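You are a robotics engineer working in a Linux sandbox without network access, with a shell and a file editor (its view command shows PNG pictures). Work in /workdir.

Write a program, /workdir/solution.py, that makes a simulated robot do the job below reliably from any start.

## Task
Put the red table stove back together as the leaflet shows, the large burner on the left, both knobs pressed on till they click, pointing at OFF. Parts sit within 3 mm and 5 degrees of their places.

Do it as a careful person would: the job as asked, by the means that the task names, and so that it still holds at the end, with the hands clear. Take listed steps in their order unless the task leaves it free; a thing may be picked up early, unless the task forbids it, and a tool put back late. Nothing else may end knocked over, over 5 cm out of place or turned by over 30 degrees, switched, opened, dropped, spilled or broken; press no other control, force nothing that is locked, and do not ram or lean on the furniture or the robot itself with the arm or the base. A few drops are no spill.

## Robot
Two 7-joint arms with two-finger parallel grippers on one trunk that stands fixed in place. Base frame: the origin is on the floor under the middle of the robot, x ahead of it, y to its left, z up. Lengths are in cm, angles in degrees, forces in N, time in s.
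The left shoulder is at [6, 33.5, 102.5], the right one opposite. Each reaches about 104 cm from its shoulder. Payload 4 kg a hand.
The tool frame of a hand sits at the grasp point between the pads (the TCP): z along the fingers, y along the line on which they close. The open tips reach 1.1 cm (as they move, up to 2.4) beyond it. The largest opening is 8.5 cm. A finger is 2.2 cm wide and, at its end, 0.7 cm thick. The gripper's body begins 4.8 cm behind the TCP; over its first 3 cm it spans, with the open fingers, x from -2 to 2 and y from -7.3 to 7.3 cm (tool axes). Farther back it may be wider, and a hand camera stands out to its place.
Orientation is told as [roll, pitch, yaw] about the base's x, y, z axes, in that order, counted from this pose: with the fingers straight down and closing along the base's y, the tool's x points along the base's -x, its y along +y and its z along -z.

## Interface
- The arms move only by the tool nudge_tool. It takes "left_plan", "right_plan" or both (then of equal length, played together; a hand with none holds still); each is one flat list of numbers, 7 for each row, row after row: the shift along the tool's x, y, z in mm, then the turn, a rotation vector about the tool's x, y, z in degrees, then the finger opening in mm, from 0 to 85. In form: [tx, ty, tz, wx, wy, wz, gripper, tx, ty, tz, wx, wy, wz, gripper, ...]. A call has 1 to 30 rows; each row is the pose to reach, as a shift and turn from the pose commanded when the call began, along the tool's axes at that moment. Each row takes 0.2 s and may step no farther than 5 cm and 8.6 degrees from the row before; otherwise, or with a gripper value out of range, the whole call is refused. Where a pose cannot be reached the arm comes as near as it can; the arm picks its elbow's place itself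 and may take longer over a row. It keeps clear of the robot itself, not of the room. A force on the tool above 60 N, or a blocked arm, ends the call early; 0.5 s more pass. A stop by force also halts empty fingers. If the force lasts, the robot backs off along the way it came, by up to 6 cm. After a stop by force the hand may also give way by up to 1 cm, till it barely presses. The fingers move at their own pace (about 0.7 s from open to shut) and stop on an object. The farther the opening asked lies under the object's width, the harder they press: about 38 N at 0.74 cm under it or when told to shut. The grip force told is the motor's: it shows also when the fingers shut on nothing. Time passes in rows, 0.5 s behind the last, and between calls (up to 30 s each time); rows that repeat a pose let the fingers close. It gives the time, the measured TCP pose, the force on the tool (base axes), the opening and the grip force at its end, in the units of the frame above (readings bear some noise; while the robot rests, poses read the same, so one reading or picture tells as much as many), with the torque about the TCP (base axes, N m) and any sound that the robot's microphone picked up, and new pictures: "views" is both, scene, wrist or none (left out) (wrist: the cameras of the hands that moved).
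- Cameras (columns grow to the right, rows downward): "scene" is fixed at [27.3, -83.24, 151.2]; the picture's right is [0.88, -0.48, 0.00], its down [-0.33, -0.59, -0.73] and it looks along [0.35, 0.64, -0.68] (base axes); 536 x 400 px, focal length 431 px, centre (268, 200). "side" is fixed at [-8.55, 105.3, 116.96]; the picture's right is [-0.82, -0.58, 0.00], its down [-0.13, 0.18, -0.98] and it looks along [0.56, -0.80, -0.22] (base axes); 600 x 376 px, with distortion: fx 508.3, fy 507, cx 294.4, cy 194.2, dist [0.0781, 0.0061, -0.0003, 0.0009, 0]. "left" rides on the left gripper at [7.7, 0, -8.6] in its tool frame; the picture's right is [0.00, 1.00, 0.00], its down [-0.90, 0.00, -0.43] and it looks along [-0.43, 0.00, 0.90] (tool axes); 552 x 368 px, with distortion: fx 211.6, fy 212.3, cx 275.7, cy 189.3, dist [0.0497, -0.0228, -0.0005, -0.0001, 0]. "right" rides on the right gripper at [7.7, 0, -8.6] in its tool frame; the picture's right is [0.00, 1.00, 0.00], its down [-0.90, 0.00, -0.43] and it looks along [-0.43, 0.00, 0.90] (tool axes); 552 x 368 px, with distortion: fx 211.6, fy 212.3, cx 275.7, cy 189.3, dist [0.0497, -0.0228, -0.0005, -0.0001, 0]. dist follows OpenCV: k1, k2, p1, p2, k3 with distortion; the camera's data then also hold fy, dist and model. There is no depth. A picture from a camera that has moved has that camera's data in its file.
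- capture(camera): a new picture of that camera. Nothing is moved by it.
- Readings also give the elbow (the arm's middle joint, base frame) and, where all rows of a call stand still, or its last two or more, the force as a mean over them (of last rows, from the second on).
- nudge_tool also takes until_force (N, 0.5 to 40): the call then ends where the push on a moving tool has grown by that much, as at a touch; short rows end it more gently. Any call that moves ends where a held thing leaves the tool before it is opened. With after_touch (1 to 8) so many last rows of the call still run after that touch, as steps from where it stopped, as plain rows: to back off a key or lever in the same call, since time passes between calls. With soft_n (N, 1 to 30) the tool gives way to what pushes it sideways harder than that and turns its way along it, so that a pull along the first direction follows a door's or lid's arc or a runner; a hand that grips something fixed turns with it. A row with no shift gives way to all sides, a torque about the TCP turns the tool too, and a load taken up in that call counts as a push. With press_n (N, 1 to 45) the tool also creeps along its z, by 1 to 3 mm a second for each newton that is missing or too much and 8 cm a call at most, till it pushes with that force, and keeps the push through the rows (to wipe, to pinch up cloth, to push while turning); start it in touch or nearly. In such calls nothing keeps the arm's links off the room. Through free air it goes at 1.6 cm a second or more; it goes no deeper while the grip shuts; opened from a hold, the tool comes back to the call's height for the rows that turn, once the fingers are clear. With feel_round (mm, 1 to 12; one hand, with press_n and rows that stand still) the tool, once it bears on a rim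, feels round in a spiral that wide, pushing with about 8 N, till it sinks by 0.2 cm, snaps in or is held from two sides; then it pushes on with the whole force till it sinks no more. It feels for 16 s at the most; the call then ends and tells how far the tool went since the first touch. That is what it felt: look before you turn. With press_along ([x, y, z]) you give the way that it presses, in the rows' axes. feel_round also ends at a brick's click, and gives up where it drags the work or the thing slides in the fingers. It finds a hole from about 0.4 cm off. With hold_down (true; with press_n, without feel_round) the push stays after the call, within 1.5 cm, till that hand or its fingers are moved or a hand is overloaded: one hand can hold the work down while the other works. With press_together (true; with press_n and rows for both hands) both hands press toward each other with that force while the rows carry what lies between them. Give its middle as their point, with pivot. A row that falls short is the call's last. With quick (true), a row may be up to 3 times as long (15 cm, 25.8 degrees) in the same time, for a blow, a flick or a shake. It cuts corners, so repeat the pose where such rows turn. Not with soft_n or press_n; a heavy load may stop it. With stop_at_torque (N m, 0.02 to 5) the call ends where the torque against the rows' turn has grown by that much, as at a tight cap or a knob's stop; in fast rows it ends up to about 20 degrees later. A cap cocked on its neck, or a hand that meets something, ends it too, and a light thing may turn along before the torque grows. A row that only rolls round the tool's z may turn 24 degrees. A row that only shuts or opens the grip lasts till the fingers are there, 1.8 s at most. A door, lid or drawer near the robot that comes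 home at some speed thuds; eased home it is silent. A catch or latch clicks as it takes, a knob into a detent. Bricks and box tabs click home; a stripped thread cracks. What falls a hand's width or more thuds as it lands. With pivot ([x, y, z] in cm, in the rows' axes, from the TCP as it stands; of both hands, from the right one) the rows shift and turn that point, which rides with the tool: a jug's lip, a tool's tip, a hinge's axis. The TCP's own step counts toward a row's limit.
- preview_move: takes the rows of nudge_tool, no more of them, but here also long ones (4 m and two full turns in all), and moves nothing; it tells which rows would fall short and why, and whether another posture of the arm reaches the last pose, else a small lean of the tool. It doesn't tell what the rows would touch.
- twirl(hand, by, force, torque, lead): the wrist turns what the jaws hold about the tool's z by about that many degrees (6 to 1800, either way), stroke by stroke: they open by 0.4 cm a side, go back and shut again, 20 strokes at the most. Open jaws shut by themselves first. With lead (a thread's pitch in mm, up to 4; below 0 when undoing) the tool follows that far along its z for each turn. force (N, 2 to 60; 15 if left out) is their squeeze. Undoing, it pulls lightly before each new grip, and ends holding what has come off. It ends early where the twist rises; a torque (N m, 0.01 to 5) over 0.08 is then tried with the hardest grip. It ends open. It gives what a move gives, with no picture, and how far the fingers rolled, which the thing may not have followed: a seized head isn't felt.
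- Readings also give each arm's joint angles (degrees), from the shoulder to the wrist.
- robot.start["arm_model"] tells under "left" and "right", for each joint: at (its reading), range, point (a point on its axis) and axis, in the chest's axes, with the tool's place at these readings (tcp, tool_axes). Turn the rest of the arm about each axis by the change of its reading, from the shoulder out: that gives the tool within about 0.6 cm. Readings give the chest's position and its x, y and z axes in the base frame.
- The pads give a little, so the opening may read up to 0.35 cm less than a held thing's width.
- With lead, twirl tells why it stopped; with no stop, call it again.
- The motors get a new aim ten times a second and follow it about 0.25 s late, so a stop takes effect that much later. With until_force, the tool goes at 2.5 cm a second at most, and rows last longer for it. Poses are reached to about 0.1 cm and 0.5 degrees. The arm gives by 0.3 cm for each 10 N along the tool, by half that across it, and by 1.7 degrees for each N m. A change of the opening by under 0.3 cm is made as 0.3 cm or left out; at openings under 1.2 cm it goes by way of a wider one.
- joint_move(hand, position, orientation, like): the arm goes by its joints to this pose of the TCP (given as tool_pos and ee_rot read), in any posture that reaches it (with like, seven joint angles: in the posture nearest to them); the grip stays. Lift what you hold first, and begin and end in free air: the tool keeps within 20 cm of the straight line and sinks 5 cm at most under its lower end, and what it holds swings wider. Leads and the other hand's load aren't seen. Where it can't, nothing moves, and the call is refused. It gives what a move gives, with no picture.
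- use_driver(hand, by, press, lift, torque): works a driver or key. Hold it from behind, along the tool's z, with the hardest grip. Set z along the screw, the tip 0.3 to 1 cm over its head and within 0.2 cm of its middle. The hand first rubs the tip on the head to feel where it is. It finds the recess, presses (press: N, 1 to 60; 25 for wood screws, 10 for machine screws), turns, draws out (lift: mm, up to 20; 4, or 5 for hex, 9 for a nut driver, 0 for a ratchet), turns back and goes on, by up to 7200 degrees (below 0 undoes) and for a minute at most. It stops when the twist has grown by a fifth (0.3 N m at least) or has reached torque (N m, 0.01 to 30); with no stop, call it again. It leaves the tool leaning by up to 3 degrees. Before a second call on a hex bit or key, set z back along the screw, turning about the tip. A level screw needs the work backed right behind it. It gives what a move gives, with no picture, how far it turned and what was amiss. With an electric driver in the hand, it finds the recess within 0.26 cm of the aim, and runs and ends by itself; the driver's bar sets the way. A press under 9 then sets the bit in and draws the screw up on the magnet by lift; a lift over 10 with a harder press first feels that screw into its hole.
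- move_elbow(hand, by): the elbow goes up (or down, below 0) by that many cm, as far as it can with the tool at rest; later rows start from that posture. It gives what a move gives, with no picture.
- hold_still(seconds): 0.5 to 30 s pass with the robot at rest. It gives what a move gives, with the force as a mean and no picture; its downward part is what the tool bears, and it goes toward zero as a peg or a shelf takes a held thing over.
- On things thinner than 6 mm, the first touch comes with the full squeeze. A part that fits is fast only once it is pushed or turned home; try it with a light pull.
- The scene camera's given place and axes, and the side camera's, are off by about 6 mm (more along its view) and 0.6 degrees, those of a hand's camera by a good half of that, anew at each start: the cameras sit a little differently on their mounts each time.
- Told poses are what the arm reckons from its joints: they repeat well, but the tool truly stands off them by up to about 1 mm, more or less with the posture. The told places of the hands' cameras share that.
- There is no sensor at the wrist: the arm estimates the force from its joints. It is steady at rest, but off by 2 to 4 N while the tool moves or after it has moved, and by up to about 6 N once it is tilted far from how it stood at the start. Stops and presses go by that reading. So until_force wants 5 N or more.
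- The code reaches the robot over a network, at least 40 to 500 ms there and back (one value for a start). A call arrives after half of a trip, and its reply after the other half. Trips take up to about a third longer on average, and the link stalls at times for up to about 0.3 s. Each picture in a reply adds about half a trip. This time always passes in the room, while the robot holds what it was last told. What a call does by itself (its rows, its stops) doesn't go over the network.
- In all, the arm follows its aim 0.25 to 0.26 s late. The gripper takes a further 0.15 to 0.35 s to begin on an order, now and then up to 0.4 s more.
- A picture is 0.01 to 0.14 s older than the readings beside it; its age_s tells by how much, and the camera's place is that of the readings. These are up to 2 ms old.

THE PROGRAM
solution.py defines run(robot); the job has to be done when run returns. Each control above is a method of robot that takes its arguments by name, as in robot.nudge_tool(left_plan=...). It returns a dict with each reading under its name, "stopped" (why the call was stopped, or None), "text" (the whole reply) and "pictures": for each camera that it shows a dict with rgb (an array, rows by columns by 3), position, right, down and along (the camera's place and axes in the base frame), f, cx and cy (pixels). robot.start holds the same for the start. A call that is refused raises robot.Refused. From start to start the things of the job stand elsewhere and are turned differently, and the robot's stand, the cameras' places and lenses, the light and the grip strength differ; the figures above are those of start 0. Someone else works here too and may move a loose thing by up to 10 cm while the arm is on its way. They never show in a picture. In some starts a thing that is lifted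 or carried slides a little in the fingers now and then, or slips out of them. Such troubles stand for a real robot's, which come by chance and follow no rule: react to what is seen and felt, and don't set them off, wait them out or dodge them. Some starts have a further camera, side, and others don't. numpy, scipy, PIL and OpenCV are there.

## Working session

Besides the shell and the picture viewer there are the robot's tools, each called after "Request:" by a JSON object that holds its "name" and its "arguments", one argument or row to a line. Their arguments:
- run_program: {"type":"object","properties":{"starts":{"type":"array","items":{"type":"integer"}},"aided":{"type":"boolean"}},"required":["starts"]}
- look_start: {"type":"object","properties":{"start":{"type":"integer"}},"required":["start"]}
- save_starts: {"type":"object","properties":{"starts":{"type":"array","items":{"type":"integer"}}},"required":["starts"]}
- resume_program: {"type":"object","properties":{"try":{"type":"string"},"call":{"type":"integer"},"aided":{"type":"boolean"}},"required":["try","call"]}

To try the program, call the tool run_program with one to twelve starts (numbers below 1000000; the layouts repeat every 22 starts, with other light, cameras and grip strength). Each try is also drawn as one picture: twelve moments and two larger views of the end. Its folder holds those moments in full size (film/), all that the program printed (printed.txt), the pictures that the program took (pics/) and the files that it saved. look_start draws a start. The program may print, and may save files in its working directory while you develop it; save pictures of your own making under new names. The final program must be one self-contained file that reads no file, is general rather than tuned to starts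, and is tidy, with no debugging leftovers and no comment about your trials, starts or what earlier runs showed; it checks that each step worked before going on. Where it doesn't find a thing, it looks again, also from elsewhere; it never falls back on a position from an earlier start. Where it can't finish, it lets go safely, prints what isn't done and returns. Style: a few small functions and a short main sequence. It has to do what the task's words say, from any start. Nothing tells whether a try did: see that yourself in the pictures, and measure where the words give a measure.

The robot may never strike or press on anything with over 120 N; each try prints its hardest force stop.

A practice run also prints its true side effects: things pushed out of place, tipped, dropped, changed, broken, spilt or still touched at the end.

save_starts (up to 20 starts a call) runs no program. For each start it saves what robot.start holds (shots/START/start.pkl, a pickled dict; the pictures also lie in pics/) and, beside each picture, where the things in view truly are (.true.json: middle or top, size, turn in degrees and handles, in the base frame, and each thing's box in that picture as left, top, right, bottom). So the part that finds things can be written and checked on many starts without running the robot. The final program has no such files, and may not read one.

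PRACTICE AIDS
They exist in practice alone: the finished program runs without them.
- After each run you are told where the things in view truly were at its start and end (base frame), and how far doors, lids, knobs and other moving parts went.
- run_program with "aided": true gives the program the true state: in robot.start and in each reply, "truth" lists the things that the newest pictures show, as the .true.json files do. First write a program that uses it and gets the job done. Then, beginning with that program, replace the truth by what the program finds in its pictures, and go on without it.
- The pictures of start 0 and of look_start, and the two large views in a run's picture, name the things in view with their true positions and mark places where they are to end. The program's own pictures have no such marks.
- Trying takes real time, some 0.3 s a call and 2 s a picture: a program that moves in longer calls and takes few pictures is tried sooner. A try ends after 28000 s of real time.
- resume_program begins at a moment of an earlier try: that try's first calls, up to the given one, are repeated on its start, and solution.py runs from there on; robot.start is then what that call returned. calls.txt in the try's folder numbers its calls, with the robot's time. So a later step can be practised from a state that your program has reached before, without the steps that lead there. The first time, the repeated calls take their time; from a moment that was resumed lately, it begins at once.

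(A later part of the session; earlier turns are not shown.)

```bash
cd /workdir && wc -l core.py dev.py && sed -n 1,380p core.py
```

```text
 1067 core.py
   81 dev.py
 1148 total
"""Puts the red table stove back together in the leaflet's order.

The hand cameras are calibrated on the stove and then find the parts. Each part is measured on the
table, in the hand and at its place, lowered in by touch, and checked. Lengths are in cm, angles in
degrees. A pose is a 4 x 4 matrix; a hand's stance is x, y, z, heading, tilt and roll.
"""
from dataclasses import dataclass, field

import cv2
import numpy as np
from numpy.linalg import inv, norm
from scipy.optimize import least_squares
from scipy.spatial.transform import Rotation

UP = np.array([0, 0, 1.0])
CAMERA = np.array([7.7, 0, -8.6])
CAMERA_PITCH = 25.5
UPPER_ARM, FOREARM, HAND = 42.1, 31.4, 31.0
WIDE_OPEN = 8.5
ATTEMPTS = 6

# The stove's frame lies in the middle of its top, x toward its back.
STOVE_HALF = np.array([11.5, 20.5])
STOVE_HEIGHT = 6.0
USUAL_TABLE_HEIGHT = 74.0
BURNERS = {"large": np.array([2.8, 10.5, 0]), "small": np.array([2.8, -10.5, 0])}
SPINDLES = {"left": np.array([-8.3, 4, 0]), "right": np.array([-8.3, -4, 0])}
LABEL_FROM_SPINDLE = np.array([3.27, 0.07, 0])
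SEAT_HEIGHT, SPINDLE_HEIGHT = 1.4, 1.8
WORK_HALF_WIDTH = 61

PALE, DARK, BRASS, RED = range(4)
WOOD = np.array([185, 145, 104.0])


class Setback(Exception):
    """Something went wrong that may be tried again."""


class GiveUp(Exception):
    """The job cannot be finished."""


# ---------------------------------------------------------------- geometry

def toward(degrees):
    angle = np.radians(degrees)
    return np.stack([np.cos(angle), np.sin(angle), 0 * angle], -1)


def wrap(degrees, period=360):
    return (degrees + period / 2) % period - period / 2


def ramp(value, low, high):
    return np.clip((value - low) / (high - low), 0, 1)


def grid(half_x, half_y, step):
    x, y = np.meshgrid(np.arange(-half_x, half_x + 1e-6, step), np.arange(-half_y, half_y + 1e-6, step))
    return np.c_[x.ravel(), y.ravel(), np.zeros(x.size)]


def make_pose(position, rotation):
    pose = np.zeros((*np.shape(position)[:-1], 4, 4))
    pose[..., :3, :3], pose[..., :3, 3], pose[..., 3, 3] = rotation, position, 1
    return pose


def upright(position, yaw=0):
    return make_pose(position, Rotation.from_euler("z", yaw, degrees=True).as_matrix())


def motion(change):
    """The pose made of a shift and a rotation vector."""
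    return make_pose(change[..., :3], Rotation.from_rotvec(change[..., 3:], degrees=True).as_matrix())


def apply(pose, points):
    return points @ np.swapaxes(pose[..., :3, :3], -1, -2) + (pose[:, None, :3, 3] if pose.ndim > 2 else pose[:3, 3])


def yaw_of(pose):
    return np.degrees(np.arctan2(pose[1, 0] - pose[0, 1], pose[0, 0] + pose[1, 1]))


def lean_of(pose):
    return np.degrees(np.arccos(np.clip(pose[2, 2], -1, 1)))


def hand_pose(stance):
    """At heading 0 the camera is on the far side of the hand; tilt leans the wrist back."""
    heading, tilt, roll = stance[3:]
    return make_pose(stance[:3], Rotation.from_euler("ZXY", [heading, roll, -tilt], degrees=True).as_matrix()
                     * [1, -1, -1])


def stance_of(pose):
    heading, roll, pitch = Rotation.from_matrix(pose[:3, :3] * [1, -1, -1]).as_euler("ZXY", degrees=True)
    return np.r_[pose[:3, 3], heading, -pitch, roll]


def raised(stance, height):
    return stance + np.r_[UP * height, 0, 0, 0]


def fingertip(opening):
    """How far the fingertips reach beyond the TCP."""
    return np.sqrt(5.75 ** 2 - (opening / 2 - 0.55) ** 2) - 3.3


def hand_hull(opening):
    """Points on the fingers, body, wrist and camera, in the tool frame."""
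    sections = ((0, 1.1, 0.75), (1, 1.1, 1.05), (2.3, 1.1, 1.4), (3.75, 1.35, 2), (5, 1.95, 3.1))
    fingers = [(x, side * (opening / 2 + y), fingertip(opening) - back) for back, half, thick in sections
               for x in (-half, 0, half) for side in (-1, 1) for y in (0, thick)]
    knuckles = [(x, side * (5.4 + 0.23 * opening), z) for x in (-2, 2) for side in (-1, 1) for z in (-6.5, -8.5)]
    wrist = [4.5 * toward(angle) + UP * z for angle in range(0, 360, 45) for z in (-7, -11, -15, -23, -31)]
    camera = [CAMERA + (x, y, z) for x in (-2, 2) for y in (-2, 2) for z in (-2, 1.5)]
    return np.array(fingers + knuckles + wrist + camera)


def hand_outlines(opening):
    """Polygons, in the tool frame, that cover the hand in its own camera's picture."""
    finger = np.array([(1.1, 0, 0.1), (1.1, 0.9, 0.1), (1.1, 1.6, -3.1), (1.1, 3.1, -3.5), (1.1, 3.5, -4),
                       (1.1, 7.5 - opening / 5, -8), (-2, -0.1, -8), (-1.1, -0.05, -3.5), (-1.1, -0.05, 0.1)])
    finger += [0, opening / 2, fingertip(opening)]
    return finger, finger * [1, -1, 1], np.array([(2, -6, -5.1), (2, 6, -5.1), (2, 6, -8), (2, -6, -8)])


# ---------------------------------------------------------------- the parts

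def circle(radius, top, bottom=None, count=36):
    """Edge points: x, y, outward normal, and height where the wall is hidden and where it shows.
    A negative radius makes a hole."""
    normals = toward(np.linspace(0, 360, count, endpoint=False))[:, :2]
    return np.c_[radius * normals, normals, np.tile([top, top if bottom is None else bottom], (count, 1))]


def bars(start, end, width, top, bottom, yaws):
    """Edge points along both sides of radial bars."""
    return np.array([[*(along * toward(yaw) + width / 2 * toward(yaw + side))[:2], *toward(yaw + side)[:2], top, bottom]
                     for yaw in yaws for along in np.linspace(start, end, 8) for side in (-90, 90)])


def patch(colour, radii, height, yaws=range(0, 360, 30)):
    """Surface points: x, y, z and the colour that they should show."""
    return np.array([[*(radius * toward(yaw))[:2], height, colour] for radius in radii for yaw in yaws])


@dataclass
class Shape:
    """How a thing looks: its round edges and its face, then the edges and marks that tell its yaw."""
    rims: np.ndarray
    face: np.ndarray
    spokes: np.ndarray = field(default_factory=lambda: np.zeros((0, 6)))
    marks: np.ndarray = None


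@dataclass
class Grip:
    """A way to hold a part. The pads' lowest corner stands at height low and covers bite of the part;
    back and side move it off the middle; headings go in steps from the part's yaw. Play is how far the
    part may shift and turn in the fingers: along and about the heading, the closing line and the vertical."""
    width: float
    opening: float
    low: float
    bite: float
    back: float = 0
    side: float = 0
    roll: float = 0
    step: float = 15
    play: tuple = (0.15, 0.15, 0.15, 1, 3, 0)

    def stance(self, pose, heading, tilt):
        slope = np.tan(np.radians(tilt))
        back = self.back + (min(self.bite / slope, 2.2 * np.cos(np.radians(tilt))) - self.bite * slope) / 2
        corner = self.side * toward(heading + 90) - back * toward(heading) + self.low * UP
        hand = hand_pose(np.r_[corner, heading, tilt, self.roll])
        hand[:3, 3] = apply(hand, np.array([1.1, 0, -fingertip(self.width)]))
        return stance_of(pose @ upright(0 * UP, -yaw_of(pose)) @ hand)


@dataclass(eq=False)
class Kind:
    """A kind of part. Its foot stands at level over the stove's top when it is home and sinks by
    depth on the way in; its looks repeat every period degrees; turning grips can hold it any way round."""
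    name: str
    radius: float
    height: float
    level: float
    depth: float
    shape: Shape
    grips: list
    period: float = 1e-6
    turning_grips: list = None


@dataclass(eq=False)
class Part:
    kind: Kind
    pose: np.ndarray


@dataclass(eq=False)
class Step:
    """A kind of part and where it goes, in the stove's frame. It is aimed at a landmark that stands
    on the same axis at that level; with no landmark, at the spindle by its OFF label."""
    name: str
    kind: Kind
    spot: np.ndarray
    yaw: float = 0
    landmark: Shape = None
    landmark_level: float = 0
    snaps: bool = False


def round_grip(radius, low, bite):
    return [Grip(2 * radius, 2 * radius + 1.6, low, bite)]


def seat_shape(outer, hole):
    return Shape(np.r_[circle(-hole, SEAT_HEIGHT), circle(outer, SEAT_HEIGHT)],
                 patch(PALE, [(outer + hole) / 2], SEAT_HEIGHT))


def rim_shape(radius):
    return Shape(circle(radius, 1.15, count=48), patch(PALE, [radius - 0.2], 1.2))


def drip_ring(size, radius, hole):
    shape = Shape(np.r_[rim_shape(radius).rims, circle(-hole, 0.45)], patch(PALE, [hole + 1.2, radius - 1.6], 0.3))
    grips = [Grip(0.45, 1.5, 0.42, 0.45, side=side * (radius - 0.52), roll=-18 * side,
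                  play=(0.1, 0.05, 0.15, 7, 3, 5)) for side in (-1, 1)]
    return Kind(f"{size} drip ring", radius, 1.2, 0, 1.4, shape, grips)


def burner_cup(size, radius, recess):
    shape = Shape(np.r_[circle(radius - 0.1, 2.8), circle(-recess, 2.75)], patch(PALE, [0.6, radius - 0.45], 2.8))
    return Kind(f"{size} burner cup", radius, 2.8, 0.2, 1.2, shape, round_grip(radius, 1.35, 0.7))


def burner_crown(size, radius, recess):
    shape = Shape(np.r_[circle(radius - 0.1, 1.7), circle(-recess, 1.65)], patch(BRASS, [0.5, radius - 0.7], 1.7))
    return Kind(f"{size} burner crown", radius, 1.7, 2.3, 0.7, shape, round_grip(radius, 0.55, 0.6))


def burner_cap(size, radius):
    shape = Shape(circle(radius, 1.0, 0.7, count=48), patch(DARK, [0.8, radius - 0.6], 1.1))
    return Kind(f"{size} burner cap", radius, 1.2, 3.4, 0.6, shape, round_grip(radius, 0.45, 0.35))


def pan_support(size, radius, hoop):
    arms = (0, 90, 180, 270)
    shape = Shape(np.r_[circle(hoop + 0.3, 0.55, 0.1), circle(0.3 - hoop, 0.55, 0.1)],
                  patch(DARK, [hoop], 0.4, range(0, 360, 15)), bars(3.6, radius - 0.3, 0.5, 5.45, 4.6, arms),
                  patch(DARK, np.linspace(3.6, radius - 0.3, 8), 5.3, arms))
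    grips = [Grip(0.5, 2.6, 3.8, 1.2, back=hoop - 0.2, step=90, play=(0.15, 0.1, 0.15, 2, 6, 2))]
    return Kind(f"{size} pan support", radius, 5.5, 0.3, 0.9, shape, grips, period=90)


SEATS = {"large": seat_shape(2.0, 1.36), "small": seat_shape(1.6, 1.15)}
RINGS = {"large": drip_ring("large", 6.68, 2.27), "small": drip_ring("small", 5.88, 1.87)}
CUPS = {"large": burner_cup("large", 2.7, 1.8), "small": burner_cup("small", 2.2, 1.39)}
CROWNS = {"large": burner_crown("large", 2.9, 1.3), "small": burner_crown("small", 2.4, 1.0)}
CAPS = {"large": burner_cap("large", 2.7), "small": burner_cap("small", 2.2)}
SUPPORTS = {"large": pan_support("large", 7.8, 5.58), "small": pan_support("small", 7.0, 4.78)}
BEZEL = Kind("bezel", 2.2, 0.8, 0, 0.8,
             Shape(np.r_[circle(2.08, 0.8), circle(-0.64, 0.8, count=24)], patch(PALE, [1.1, 1.6], 0.8)),
             round_grip(2.2, 0.15, 0.4))
KNOB = Kind("knob", 1.7, 2.5, 0.8, 1.0,
            Shape(circle(1.71, 0.95, 0.1), patch(DARK, [0.8, 1.3], 1.2), bars(0.35, 1.35, 0.36, 2.5, 2.5, [0]),
                  patch(PALE, np.linspace(0.35, 1.35, 8), 2.5, [0])),
            [Grip(1.2, 2.8, 1.35, 0.6, step=360, play=(0.15, 0.1, 0.15, 1, 3, 1))],
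            period=360, turning_grips=round_grip(1.7, 0.2, 0.6))


def leaflet_steps():
    layers = ((RINGS, 0, lambda size: (SEATS[size], 0)),
              (CUPS, 0, lambda size: (SEATS[size], 0)),
              (CROWNS, 0, lambda size: (CUPS[size].shape, CUPS[size].level)),
              (CAPS, 0, lambda size: (CROWNS[size].shape, CROWNS[size].level)),
              (SUPPORTS, 45, lambda size: (rim_shape(RINGS[size].radius), 0)))
    return ([Step(kinds[size].name, kinds[size], spot, yaw, *landmark(size))
             for kinds, yaw, landmark in layers for size, spot in BURNERS.items()]
            + [Step(f"{side} {kind.name}", kind, spot, snaps=kind is KNOB)
               for kind in (BEZEL, KNOB) for side, spot in SPINDLES.items()])


# ---------------------------------------------------------------- seeing

def remounted(eye, axes, mount):
    """A camera's place and axes, corrected by its mount's shift and turn."""
    return eye + mount[:3] @ axes, Rotation.from_rotvec(mount[3:], degrees=True).as_matrix() @ axes


class View:
    """A hand camera's picture, with its edges, its colours and the part of it that the hand leaves free."""

    def __init__(self, picture, mount, balance, hidden):
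        self.picture, self.hidden = picture, hidden
        self.told = np.array(picture["position"]), np.array([picture[axis] for axis in ("right", "down", "along")])
        self.eye, self.axes = remounted(*self.told, mount)
        self.rgb = cv2.GaussianBlur(np.float32(picture["rgb"] * balance), (0, 0), 0.7)
        self.seen = np.pad(np.ones(np.subtract(self.rgb.shape[:2], 2), np.uint8), 1)
        for outline in hidden:
            cv2.fillPoly(self.seen, [np.int32(self.pixel(outline).round())], 0)
        self.seen = cv2.erode(self.seen, np.ones((5, 5), np.uint8))
        self.edges, self.colours = self.thin_edges(), self.colour_shares()

    def thin_edges(self):
        """Edge strength up to 1, as a complex number whose angle is twice the edge's."""
        slope = (cv2.Sobel(self.rgb, -1, 1, 0) + 1j * cv2.Sobel(self.rgb, -1, 0, 1)) / 8
        power = np.float32((np.abs(slope) ** 2).sum(-1))
        return (slope ** 2).sum(-1) / (cv2.dilate(power, np.ones((3, 3))) + 60)

    def colour_shares(self):
        red, green, blue = np.moveaxis(np.maximum(self.rgb, 0) + 4, -1, 0)
        grey = ramp(np.minimum(green, blue) / red, 0.66, 0.8)
        return np.dstack([grey * ramp(red, 60, 110), np.maximum(grey, ramp(red, 90, 60)) * ramp(red, 160, 90),
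                          ramp((green - blue) / red, 0.28, 0.38),
                          ramp((red - green) / red, 0.25, 0.4) * ramp(blue / green, 0.84, 0.92)])

    def pixel(self, points):
        rays = (points - self.eye) @ self.axes.T
        x, y = np.moveaxis(rays[..., :2] / np.maximum(rays[..., 2:], 0.5), -1, 0)
        k1, k2, p1, p2, k3 = self.picture.get("dist", np.zeros(5))
        square = np.minimum(x * x + y * y, 2.5)
        gain = 1 + square * (k1 + square * (k2 + square * k3))
        u = self.picture["f"] * (x * gain + 2 * p1 * x * y + p2 * (square + 2 * x * x))
        v = self.picture.get("fy", self.picture["f"]) * (y * gain + 2 * p2 * x * y + p1 * (square + 2 * y * y))
        return np.stack([u + self.picture["cx"], v + self.picture["cy"]], -1)

    def index(self, points):
        pixel = np.clip(self.pixel(points) + 0.5, 0, np.subtract(self.seen.shape[::-1], 1)).astype(int)
        return pixel[..., 1], pixel[..., 0]

    def trust(self, points):
        """Views from straight above count most."""
        slope = norm(points[:, :2] - self.eye[:2], axis=1) / (self.eye[2] - points[:, 2])
        return 1 / (1 + (2 * slope) ** 4)

    def outline(self, edges, poses):
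        """Where a thing's edge points stand as seen from here, and their normals in the picture."""
        points, axis = apply(poses, edges[:, [0, 1, 4]]), poses[..., None, :3, 2]
        outward = edges[:, 2:4] @ np.swapaxes(poses[..., :3, :2], -1, -2)
        shows = ((self.eye - points) * outward).sum(-1) > 0
        points = points + (shows * (edges[:, 5] - edges[:, 4]))[..., None] * axis
        normals = np.cross(points - self.eye, np.cross(axis, outward)) @ self.axes[:2].T
        return points, normals / norm(normals, axis=-1, keepdims=True)

    def colour_match(self, face, poses):
        index = self.index(apply(poses, face[:, :3]))
        seen = self.seen[index]
        return (self.colours[(*index, face[:, 3].astype(int))] * seen).sum(-1) / (seen.sum(-1) + 1)

    def edge_offsets(self, points, normals, reach):
        """How many pixels across each point the clearest edge within reach lies, and whether there is one."""
        steps = np.arange(-reach - 1, reach + 1.01, 0.25)
        lines = np.float32(self.pixel(points)[:, None] + steps[:, None] * normals[:, None])
        colours = cv2.remap(self.rgb, lines[..., 0], lines[..., 1], cv2.INTER_CUBIC)
        contrast = norm(colours[:, 6:] - colours[:, :-6], axis=-1)
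        peaks = contrast[:, 1:-1] * (contrast[:, 1:-1] >= np.maximum(contrast[:, 2:], contrast[:, :-2]))
        best = np.argmax(peaks / (1 + (steps[4:-4] / reach) ** 2), axis=1)
        return steps[best + 4], peaks[np.arange(len(points)), best] > 6


def colours_at(views, points):
    """The share of each colour at these points, over all views."""
    weights = [view.seen[view.index(points)] * view.trust(points) for view in views]
    total = sum(view.colours[view.index(points)] * weight[:, None] for view, weight in zip(views, weights))
    return total / (sum(weights)[:, None] + 1e-3)


def likeness(views, shape, poses):
    """How well the shape, in each of these poses, agrees with the pictures: 0 to 1."""
    total, weights = np.zeros(len(poses)), np.zeros(len(poses))
    trusts = np.array([view.trust(poses[:, :3, 3]) for view in views])
    for view, trust in zip(views, trusts / trusts.max(axis=0)):
        near = trust > 0.1
```

```bash
cd /workdir && sed -n 380,760p core.py
```

```text
        near = trust > 0.1
        points, normals = view.outline(shape.rims, poses[near])
        index = view.index(points)
        seen = view.seen[index]
        agreement = (view.edges[index] * (normals[..., 0] - 1j * normals[..., 1]) ** 2).real
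        edge = (agreement * seen).sum(-1) / (seen.sum(-1) + 1)
        weight = ramp(seen.mean(-1), 0.2, 1) * trust[near]
        total[near] += weight * edge * (0.35 + 0.65 * view.colour_match(shape.face, poses[near]))
        weights[near] += weight
    return total / (weights + 0.03)


def best_yaw(views, shape, pose, span=180):
    """The pose turned about its axis, by span at most, till the shape's marks agree with the pictures."""
    if shape.marks is None:
        return pose
    turns = np.array(sorted(np.arange(-span, span + 1), key=abs))
    trials = pose @ motion(turns[:, None] * np.r_[0, 0, 0, UP])
    return trials[np.argmax(sum(view.colour_match(shape.marks, trials) for view in views))]


def fit(views, shape, pose, change, spread, pivot):
    """Pulls a pose onto the pictures' edges by a change in the pivot's frame, starting from the given change.
    Gives the pose, the share of its outline that agrees with the pictures, and the change."""
    edges = np.r_[shape.rims, shape.spokes]
    for reach in (5, 4, 3, 3, 2, 2, 2, 2):
        trial, slopes, offsets, visible = pivot @ motion(change) @ inv(pivot) @ pose, [], [], 0
        for view in views:
            points, normals = view.outline(edges, trial)
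            offset, clear = view.edge_offsets(points, normals, reach)
            seen = view.seen[view.index(points)] > 0
            by_shift = np.stack([((view.pixel(points + 0.01 * axis) - view.pixel(points)) * normals).sum(-1) / 0.01
                                 for axis in pivot[:3, :3].T], -1)
            by_turn = np.radians(np.cross(apply(inv(pivot), points) - change[:3], by_shift))
            slopes.append(np.c_[by_shift, by_turn][seen & clear] * spread)
            offsets.append(offset[seen & clear])
            visible += seen.sum()
        slopes, offsets = np.concatenate(slopes), np.concatenate(offsets)
        weighted = slopes.T * 0.3 / (1 + (2.5 * offsets / reach) ** 2)
        change = change + spread * np.linalg.solve(weighted @ slopes + np.eye(6),
                                                   weighted @ offsets - change / (spread + 1e-9))
    return trial, np.sum(np.abs(offsets) < 1.3) / max(visible, 0.3 * len(edges)), change


def locate(views, shape, guess, spread, pivot=None, span=20):
    """The pose of the shape near the guess, or None where it is not to be seen. Spread tells how far it is
    expected to stray along and about the axes of the pivot, which is the guess itself unless given."""
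    pivot, spread = guess if pivot is None else pivot, np.array(spread, float)
    draws = np.random.default_rng(0).normal(size=(4000, 6)) * (spread > 0)
    poses = pivot @ motion(draws * spread) @ inv(pivot) @ guess
    scores = likeness(views, shape, poses) - 0.004 * (draws ** 2).sum(-1)
    results = []
    for best in np.argsort(-scores)[:6]:
        turned = inv(poses[best]) @ best_yaw(views, shape, poses[best], span)
        results.append(fit(views, shape, guess @ turned, draws[best] * spread, spread, pivot))
    pose, share, _ = max(results, key=lambda result: result[1] - 0.01 * np.sum((result[2] / (spread + 1e-9)) ** 2))
    return pose if share > 0.66 else None


def lying(spread):
    """The spread of a thing that lies flat on a known surface."""
    return spread, spread, 0, 0, 0, 8


def locate_label(view, guess, depths=(1.2, 0.8, 0.6, 0.6)):
    """The middle of the white word OFF near the guessed pose, or None."""
    for depth in depths:
        points = apply(guess, grid(depth, 1.5, 0.03))
        pixels = np.float32(view.pixel(points))[None]
        green = cv2.remap(view.rgb[..., 1], pixels[..., 0], pixels[..., 1], cv2.INTER_LINEAR)[0]
        ground, peak = np.percentile(green, (20, 99))
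        if peak - ground < 25:
            return None
        ink = np.maximum(green - ground - 0.3 * (peak - ground), 0)
        middle = ink @ points / ink.sum()
        guess = make_pose(middle, guess[:3, :3])
    spread = np.sqrt(ink @ ((points - middle) ** 2).sum(-1) / ink.sum())
    return middle if spread < 0.68 and view.seen[view.index(points)].all() else None


# ---------------------------------------------------------------- an arm

class Arm:
    def __init__(self, robot, side):
        self.robot, self.side, self.reading = robot, side, robot.start
        self.sign = 1 if side == "left" else -1
        self.shoulder = np.array([6, 33.5 * self.sign, 102.5])
        self.opening = WIDE_OPEN
        self.mount, self.balance = np.zeros(6), np.ones(3)

    @property
    def pose(self):
        turn = Rotation.from_euler("xyz", self.reading[f"{self.side}_ee_rot"], degrees=True).as_matrix()
        return make_pose(self.reading[f"{self.side}_tool_pos"], turn * [-1, 1, -1])

    @property
    def stance(self):
        return stance_of(self.pose)

    @property
    def width(self):
        return self.reading[f"{self.side}_gripper_width"]

    def bearing(self, point):
        return np.degrees(np.arctan2(point[1] - self.shoulder[1], point[0] - self.shoulder[0]))

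    def strain(self, stances):
        """By how much these stances would overstretch the arm, or bend its wrist too much or the wrong way."""
        tilt = np.radians(stances[..., 4:5])
        fingers = np.sin(tilt) * toward(stances[..., 3]) - np.cos(tilt) * UP
        wrist = stances[..., :3] - HAND * fingers - self.shoulder
        reach, out = norm(wrist, axis=-1), norm(wrist[..., :2], axis=-1)
        cosine = (FOREARM ** 2 + reach ** 2 - UPPER_ARM ** 2) / (2 * FOREARM * reach)
        forearm = np.arctan2(out, -wrist[..., 2]) - np.arccos(np.clip(cosine, -1, 1))
        bend = np.degrees(forearm - np.arctan2((fingers * wrist)[..., :2].sum(-1) / out, -fingers[..., 2]))
        return np.max([0 * out, reach - 71, 33 - out, (8 - bend) / 3, (bend - 100) / 3], axis=0)

    def raise_elbow(self):
        """Brings the elbow back up where it has drifted to one side."""
        elbow = self.reading[f"{self.side}_elbow"] - self.shoulder
        wrist = apply(self.pose, -HAND * UP) - self.shoulder
        if abs(np.cross(wrist, elbow)[2]) > 11 * norm(wrist[:2]):
            self.reading = self.robot.move_elbow(hand=self.side, by=20)

    def unfold(self):
        """Brings the arm, elbow up, over its half of the table with the camera facing down."""
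        self.reading = self.robot.joint_move(hand=self.side, position=[62, 36 * self.sign, 106],
                                             orientation=[0, CAMERA_PITCH, 180], like=[-15, 18, -20, 90, 8, 48, 0])

    def command(self, stances, **options):
        """One call with a row for each stance. Tells whether a touch ended it."""
        steps = [inv(self.pose) @ hand_pose(stance) for stance in stances]
        rows = [np.r_[10 * step[:3, 3], Rotation.from_matrix(step[:3, :3]).as_rotvec(degrees=True), 10 * self.opening]
                for step in steps]
        self.reading = self.robot.nudge_tool(**{f"{self.side}_plan": np.concatenate(rows).tolist()}, **options)
        stopped = self.reading["stopped"]
        if stopped and ("left the tool" in stopped or not options):
            raise Setback(stopped)
        if "out of reach" in self.reading["text"]:
            raise Setback("the hand does not get there")
        return bool(stopped)

    def follow(self, stances, pace=4.0, **options):
        """Goes through the stances at pace cm a row, easing in and out."""
        path = np.array([self.stance, *stances])
        steps = np.diff(path, axis=0)
        rows = np.maximum(norm(steps[:, :3], axis=1) / pace, norm(steps[:, 3:], axis=1) / min(7, 2.5 * pace))
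        marks = np.r_[0, np.cumsum(rows + 1e-6)]
        calls = int(np.ceil(marks[-1] / 26))
        count = np.arange(int(np.ceil(marks[-1] / calls)) + 2)
        speeds = np.r_[np.minimum(np.minimum(count, count[::-1]) + 1, 3), 0]
        for call in range(calls):
            along = (call + np.cumsum(speeds) / speeds.sum()) * marks[-1] / calls
            if self.command(np.transpose([np.interp(along, marks, column) for column in path.T]), **options):
                return True
        return False

    def settle(self, stance):
        """Goes to a nearby stance, and takes out what error is left."""
        for _ in range(3):
            error = stance - self.stance
            if norm(error[:2]) > 0.06 or abs(error[2]) > 0.15 or norm(error[3:]) > 0.8:
                self.follow([stance], pace=1)

    def set_fingers(self, opening):
        self.opening = opening
        self.command([self.stance] * 3)

    def press_down(self, force, rows, **options):
        """Pushes straight down with that force. Tells whether a snap was heard."""
        self.command([self.stance] * rows, press_n=force, press_along=(-self.pose[2, :3]).tolist(), **options)
        return any(sound in self.reading["text"] for sound in ("snap", "click"))

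    def view(self):
        picture = self.robot.capture(camera=self.side)["pictures"][self.side]
        return View(picture, self.mount, self.balance,
                    [apply(self.pose, outline) for outline in hand_outlines(self.width)])

    def redrawn(self, view):
        return View(view.picture, self.mount, self.balance, view.hidden)


# ---------------------------------------------------------------- the table and the way over it

class Cell:
    """The two arms and what is known to stand on the table."""

    def __init__(self, robot):
        self.arms = [Arm(robot, "left"), Arm(robot, "right")]
        self.stove = None
        self.leaflet = None
        self.loose, self.placed = [], {}

    def on_stove(self, points, pad=0.0):
        return (np.abs(apply(inv(self.stove), points)[..., :2]) < STOVE_HALF + pad).all(-1)

    def ground(self, points, pad=0.0):
        return self.stove[2, 3] - STOVE_HEIGHT * ~self.on_stove(points, pad)

    def surface(self, points, pad, axis=None):
        """The height of the highest thing within pad of each point, leaving out what stands on that axis."""
        height = self.ground(points, pad)
        columns = [(apply(self.stove, spot + SEAT_HEIGHT * UP), 2.2) for spot in BURNERS.values()]
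        columns += [(apply(self.stove, spot + SPINDLE_HEIGHT * UP), 0.6) for spot in SPINDLES.values()]
        for part in [*self.loose, *self.placed.values()]:
            rise = part.kind.height + part.kind.radius * np.sin(np.radians(lean_of(part.pose)))
            columns.append((part.pose[:3, 3] + rise * UP, part.kind.radius))
        for top, radius in columns:
            if axis is None or norm(top[:2] - axis[:2]) > 1:
                height = np.maximum(height, top[2] * (norm(points[..., :2] - top[:2], axis=-1) < radius + pad))
        if self.leaflet:
            front, right, left = self.leaflet
            x, y, _ = np.moveaxis(apply(inv(self.stove), points), -1, 0)
            face = self.stove[2, 3] - STOVE_HEIGHT + np.minimum(1.6 * (x - front + pad), 28)
            height = np.maximum(height, face * (right - pad < y) * (y < left + pad))
        return height

    def park_stance(self, arm):
        middle = self.stove[1, 3]
        return np.array([56, np.clip(48 * arm.sign, middle - 46, middle + 46), 104, 10 * arm.sign, 20, 0])

    def other(self, arm):
        return self.arms[arm is self.arms[0]]

    def park(self, arm):
        if norm((arm.stance - self.park_stance(arm))[:3]) > 3:
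            self.travel(arm, self.park_stance(arm))

    def over_things(self, path, hull, pad, margin):
        """The least height at each stance of the path that keeps the hull clear."""
        points = np.array([apply(hand_pose(stance), hull) for stance in path])
        heights = path[:, 2] + (self.surface(points, pad) + margin - points[..., 2]).max(axis=1)
        padded = np.pad(heights, 1, mode="edge")
        return np.max([padded[:-2], heights, padded[2:]], axis=0)

    def travel(self, arm, stance):
        """Moves an empty hand, well over everything on the way."""
        path = np.linspace(arm.stance, stance, 40)
        least = self.over_things(path, hand_hull(max(arm.opening, arm.width)), 3, 2.5)
        path[:, 2] = np.maximum(path[:, 2], np.minimum(np.maximum.accumulate(least),
                                                       np.maximum.accumulate(least[::-1])[::-1]))
        arm.follow([*path, stance])
        arm.raise_elbow()

    def route(self, arm, held, end):
        """A way for a held part that passes over as few other things as it can."""
        start = arm.stance
        feet = [(hand_pose(stance) @ held.pose)[:3, 3] for stance in (start, end)]
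        best = None
        for via in [np.mean(feet, axis=0), *apply(self.stove, grid(12, 42, 3) + [-6, 0, 0])]:
            corners = np.array([feet[0], via, feet[1]])
            marks = np.r_[0, np.cumsum(norm(np.diff(corners[:, :2], axis=0), axis=1) + 1e-3)]
            track = np.transpose([np.interp(np.linspace(0, marks[-1], 50), marks, c) for c in corners.T])
            path = np.linspace(start, end, 50)
            swing = (path[:, 3] - start[3])[:, None]
            lever = start[:3] - feet[0]
            path[:, :2] = (track + lever * np.cos(np.radians(swing))
                           + np.cross(UP, lever) * np.sin(np.radians(swing)))[:, :2]
            fall = self.surface(track, held.kind.radius + 1.5) - self.ground(track)
            cost = marks[-1] * np.mean(1 + fall + 5 * arm.strain(path))
            if best is None or cost < best[0]:
                best = cost, path
        return best[1]

    def carry(self, arm, held, stance):
        """Takes a held part, low and slowly, to just over that stance."""
        underside = grid(held.kind.radius, held.kind.radius, held.kind.radius / 3)
        underside = underside[norm(underside, axis=1) < 1.06 * held.kind.radius]
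        path = self.route(arm, held, stance)
        path[:, 2] = self.over_things(path, np.r_[apply(held.pose, underside), hand_hull(arm.width)], 2, 1.1)
        arm.follow(path, pace=1.8)

    def look(self, arm, point, distance, heading, tilt):
        """A view of the point from that far above, with the hand tilted about as asked."""
        def stance_at(tilt):
            slant = np.radians(max(0, tilt - 28))
            eye = point + distance * (np.cos(slant) * UP - np.sin(slant) * toward(heading))
            return np.r_[apply(hand_pose(np.r_[eye, heading, tilt, 0]), -CAMERA), heading, tilt, 0]

        stance = min((stance_at(other) for other in (tilt, *range(4, 66, 2))),
                     key=lambda stance: abs(stance[4] - tilt) + 100 * arm.strain(raised(stance, 1)))
        stance[2] = max(stance[2], self.over_things(stance[None], hand_hull(WIDE_OPEN), 1, 1.5)[0])
        self.park(self.other(arm))
        arm.opening = WIDE_OPEN
        self.travel(arm, stance)
        return arm.view()


# ---------------------------------------------------------------- finding the stove and the parts

def balance_colours(arm, view):
    """Scales the camera's colours so that the table's wood looks the same to both."""
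    points = np.r_[view.eye[:2] + [6, 0], USUAL_TABLE_HEIGHT] + grid(14, 16, 0.5)
    index = view.index(points)
    colours = view.rgb[index][view.seen[index] > 0]
    wooden = (colours[:, 1] > 0.65 * colours[:, 0]) & (colours[:, 2] < 0.9 * colours[:, 1])
    if wooden.mean() > 0.2:
        arm.balance = arm.balance * WOOD / np.median(colours[wooden], axis=0)


def red_slab(views):
    """The pose of the largest red top in the views, or None."""
    centre, half, step = np.array([75, 0, USUAL_TABLE_HEIGHT + STOVE_HEIGHT]), 60, 0.5
    red = colours_at(views, centre + grid(half, half, step))[:, RED].reshape(int(2 * half / step) + 1, -1)
    mask = cv2.morphologyEx(np.uint8(red > 0.4), cv2.MORPH_OPEN, np.ones((5, 5), np.uint8))
    outlines = cv2.findContours(mask, cv2.RETR_EXTERNAL, cv2.CHAIN_APPROX_SIMPLE)[0]
    outline = max(outlines, key=cv2.contourArea, default=None)
    if outline is None or cv2.contourArea(outline) * step ** 2 < 400:
        return None
    middle, _, angle = cv2.minAreaRect(outline)
    return upright(centre + np.r_[np.array(middle) * step - half, 0], wrap(angle, 90))


def find_stove(cell, views):
    """Finds the stove roughly by its colour, then by its two burner seats."""
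    for arm in cell.arms * 2:
        cell.stove = red_slab(views)
        if cell.stove is None:
            arm.follow([np.array([60, 14 * arm.sign, 106, -15 * arm.sign, 30, 0])])
            views.append(arm.view())
            arm.unfold()
            continue
        middle = apply(cell.stove, np.mean(list(BURNERS.values()), axis=0))
        views.append(cell.look(arm, middle, 28, 0, 25))
        seats = [locate(views[-1:], SEATS[size], cell.stove @ upright(spot), lying(2)) for size, spot in BURNERS.items()]
        if all(seat is not None for seat in seats):
            left, right = (seat[:3, 3] for seat in seats)
            if abs(norm(left - right) - norm(BURNERS["large"] - BURNERS["small"])) < 1.5:
                yaw = np.degrees(np.arctan2(right[0] - left[0], left[1] - right[1]))
                cell.stove = upright((left + right) / 2, yaw) @ upright([-BURNERS["large"][0], 0, 0])
                return
    raise GiveUp("the stove was not found")


def sightings(view, stove):
    """The seats and OFF labels in a view: their places in the stove's frame and where they seem to be."""
    for size, spot in BURNERS.items():
        seat = locate([view], SEATS[size], stove @ upright(spot), lying(0.9))
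        if seat is not None and view.seen[view.index(apply(seat, SEATS[size].face[:, :3]))].all():
            yield spot + SEAT_HEIGHT * UP, seat[:3, 3] + SEAT_HEIGHT * UP
    for spot in SPINDLES.values():
        label = locate_label(view, stove @ upright(spot + LABEL_FROM_SPINDLE))
        if label is not None:
            yield spot + LABEL_FROM_SPINDLE, label


def calibrate(cell, arm):
    """Works out how the hand's camera sits on its mount, and where the stove is, from views of the stove."""
    def direction(point, eye, axes):
        ray = axes @ (point - eye)
        return 220 * ray[:2] / ray[2]

    def misfit(x):
        stove = cell.stove @ upright(x[6:9], x[9])
        errors = [direction(apply(stove, spot), *remounted(*told, x[:6])) - seen for spot, told, seen in marks]
        return np.r_[np.ravel(errors), x[:6], 15 * (stove[2, 3] - STOVE_HEIGHT - USUAL_TABLE_HEIGHT)]

    marks = []
    looks = ((-1, -3, 20, 0, 35), (-1, 0, 25, -50, 25), (-4, 5, 15, 10, 36), (-2, 3, 18, 55, 20), (-4, 0, 16, 10, 12))
    for shift in (0, 3):
        for x, y, distance, swing, tilt in looks:
            point = apply(cell.stove, np.array([x - shift, y * arm.sign, 0]))
            view = cell.look(arm, point, distance + shift, arm.bearing(point) + swing * arm.sign, tilt)
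            marks += [(spot, view.told, direction(place, view.eye, view.axes))
                      for spot, place in sightings(view, cell.stove)]
        result = least_squares(misfit, np.zeros(10), loss="cauchy", f_scale=0.7)
        if np.sum(norm(result.fun[:-7].reshape(-1, 2), axis=1) < 1.5) >= 11:
            arm.mount, cell.stove = result.x[:6], cell.stove @ upright(result.x[6:9], result.x[9])
            return
    raise GiveUp(f"the {arm.side} hand's camera could not be calibrated")


def spot_parts(cell, views, kinds):
    """The loose parts that the views show, at most one for each of the kinds."""
    step, half = 0.3, (30, WORK_HALF_WIDTH + 2)
    feet = apply(cell.stove, grid(*half, step) + [3, 0, 0])
    feet[:, 2] = cell.ground(feet)
    covered = np.float32(colours_at(views, feet + UP)[:, :RED].sum(-1) > 0.35).reshape(-1, int(2 * half[0] / step) + 1)
    taken = [apply(cell.stove, spot) for spot in (*BURNERS.values(), *SPINDLES.values())]
    free = np.all([norm(feet[:, :2] - place[:2], axis=1) > 1.5 for place in taken], axis=0)
    candidates = []
```

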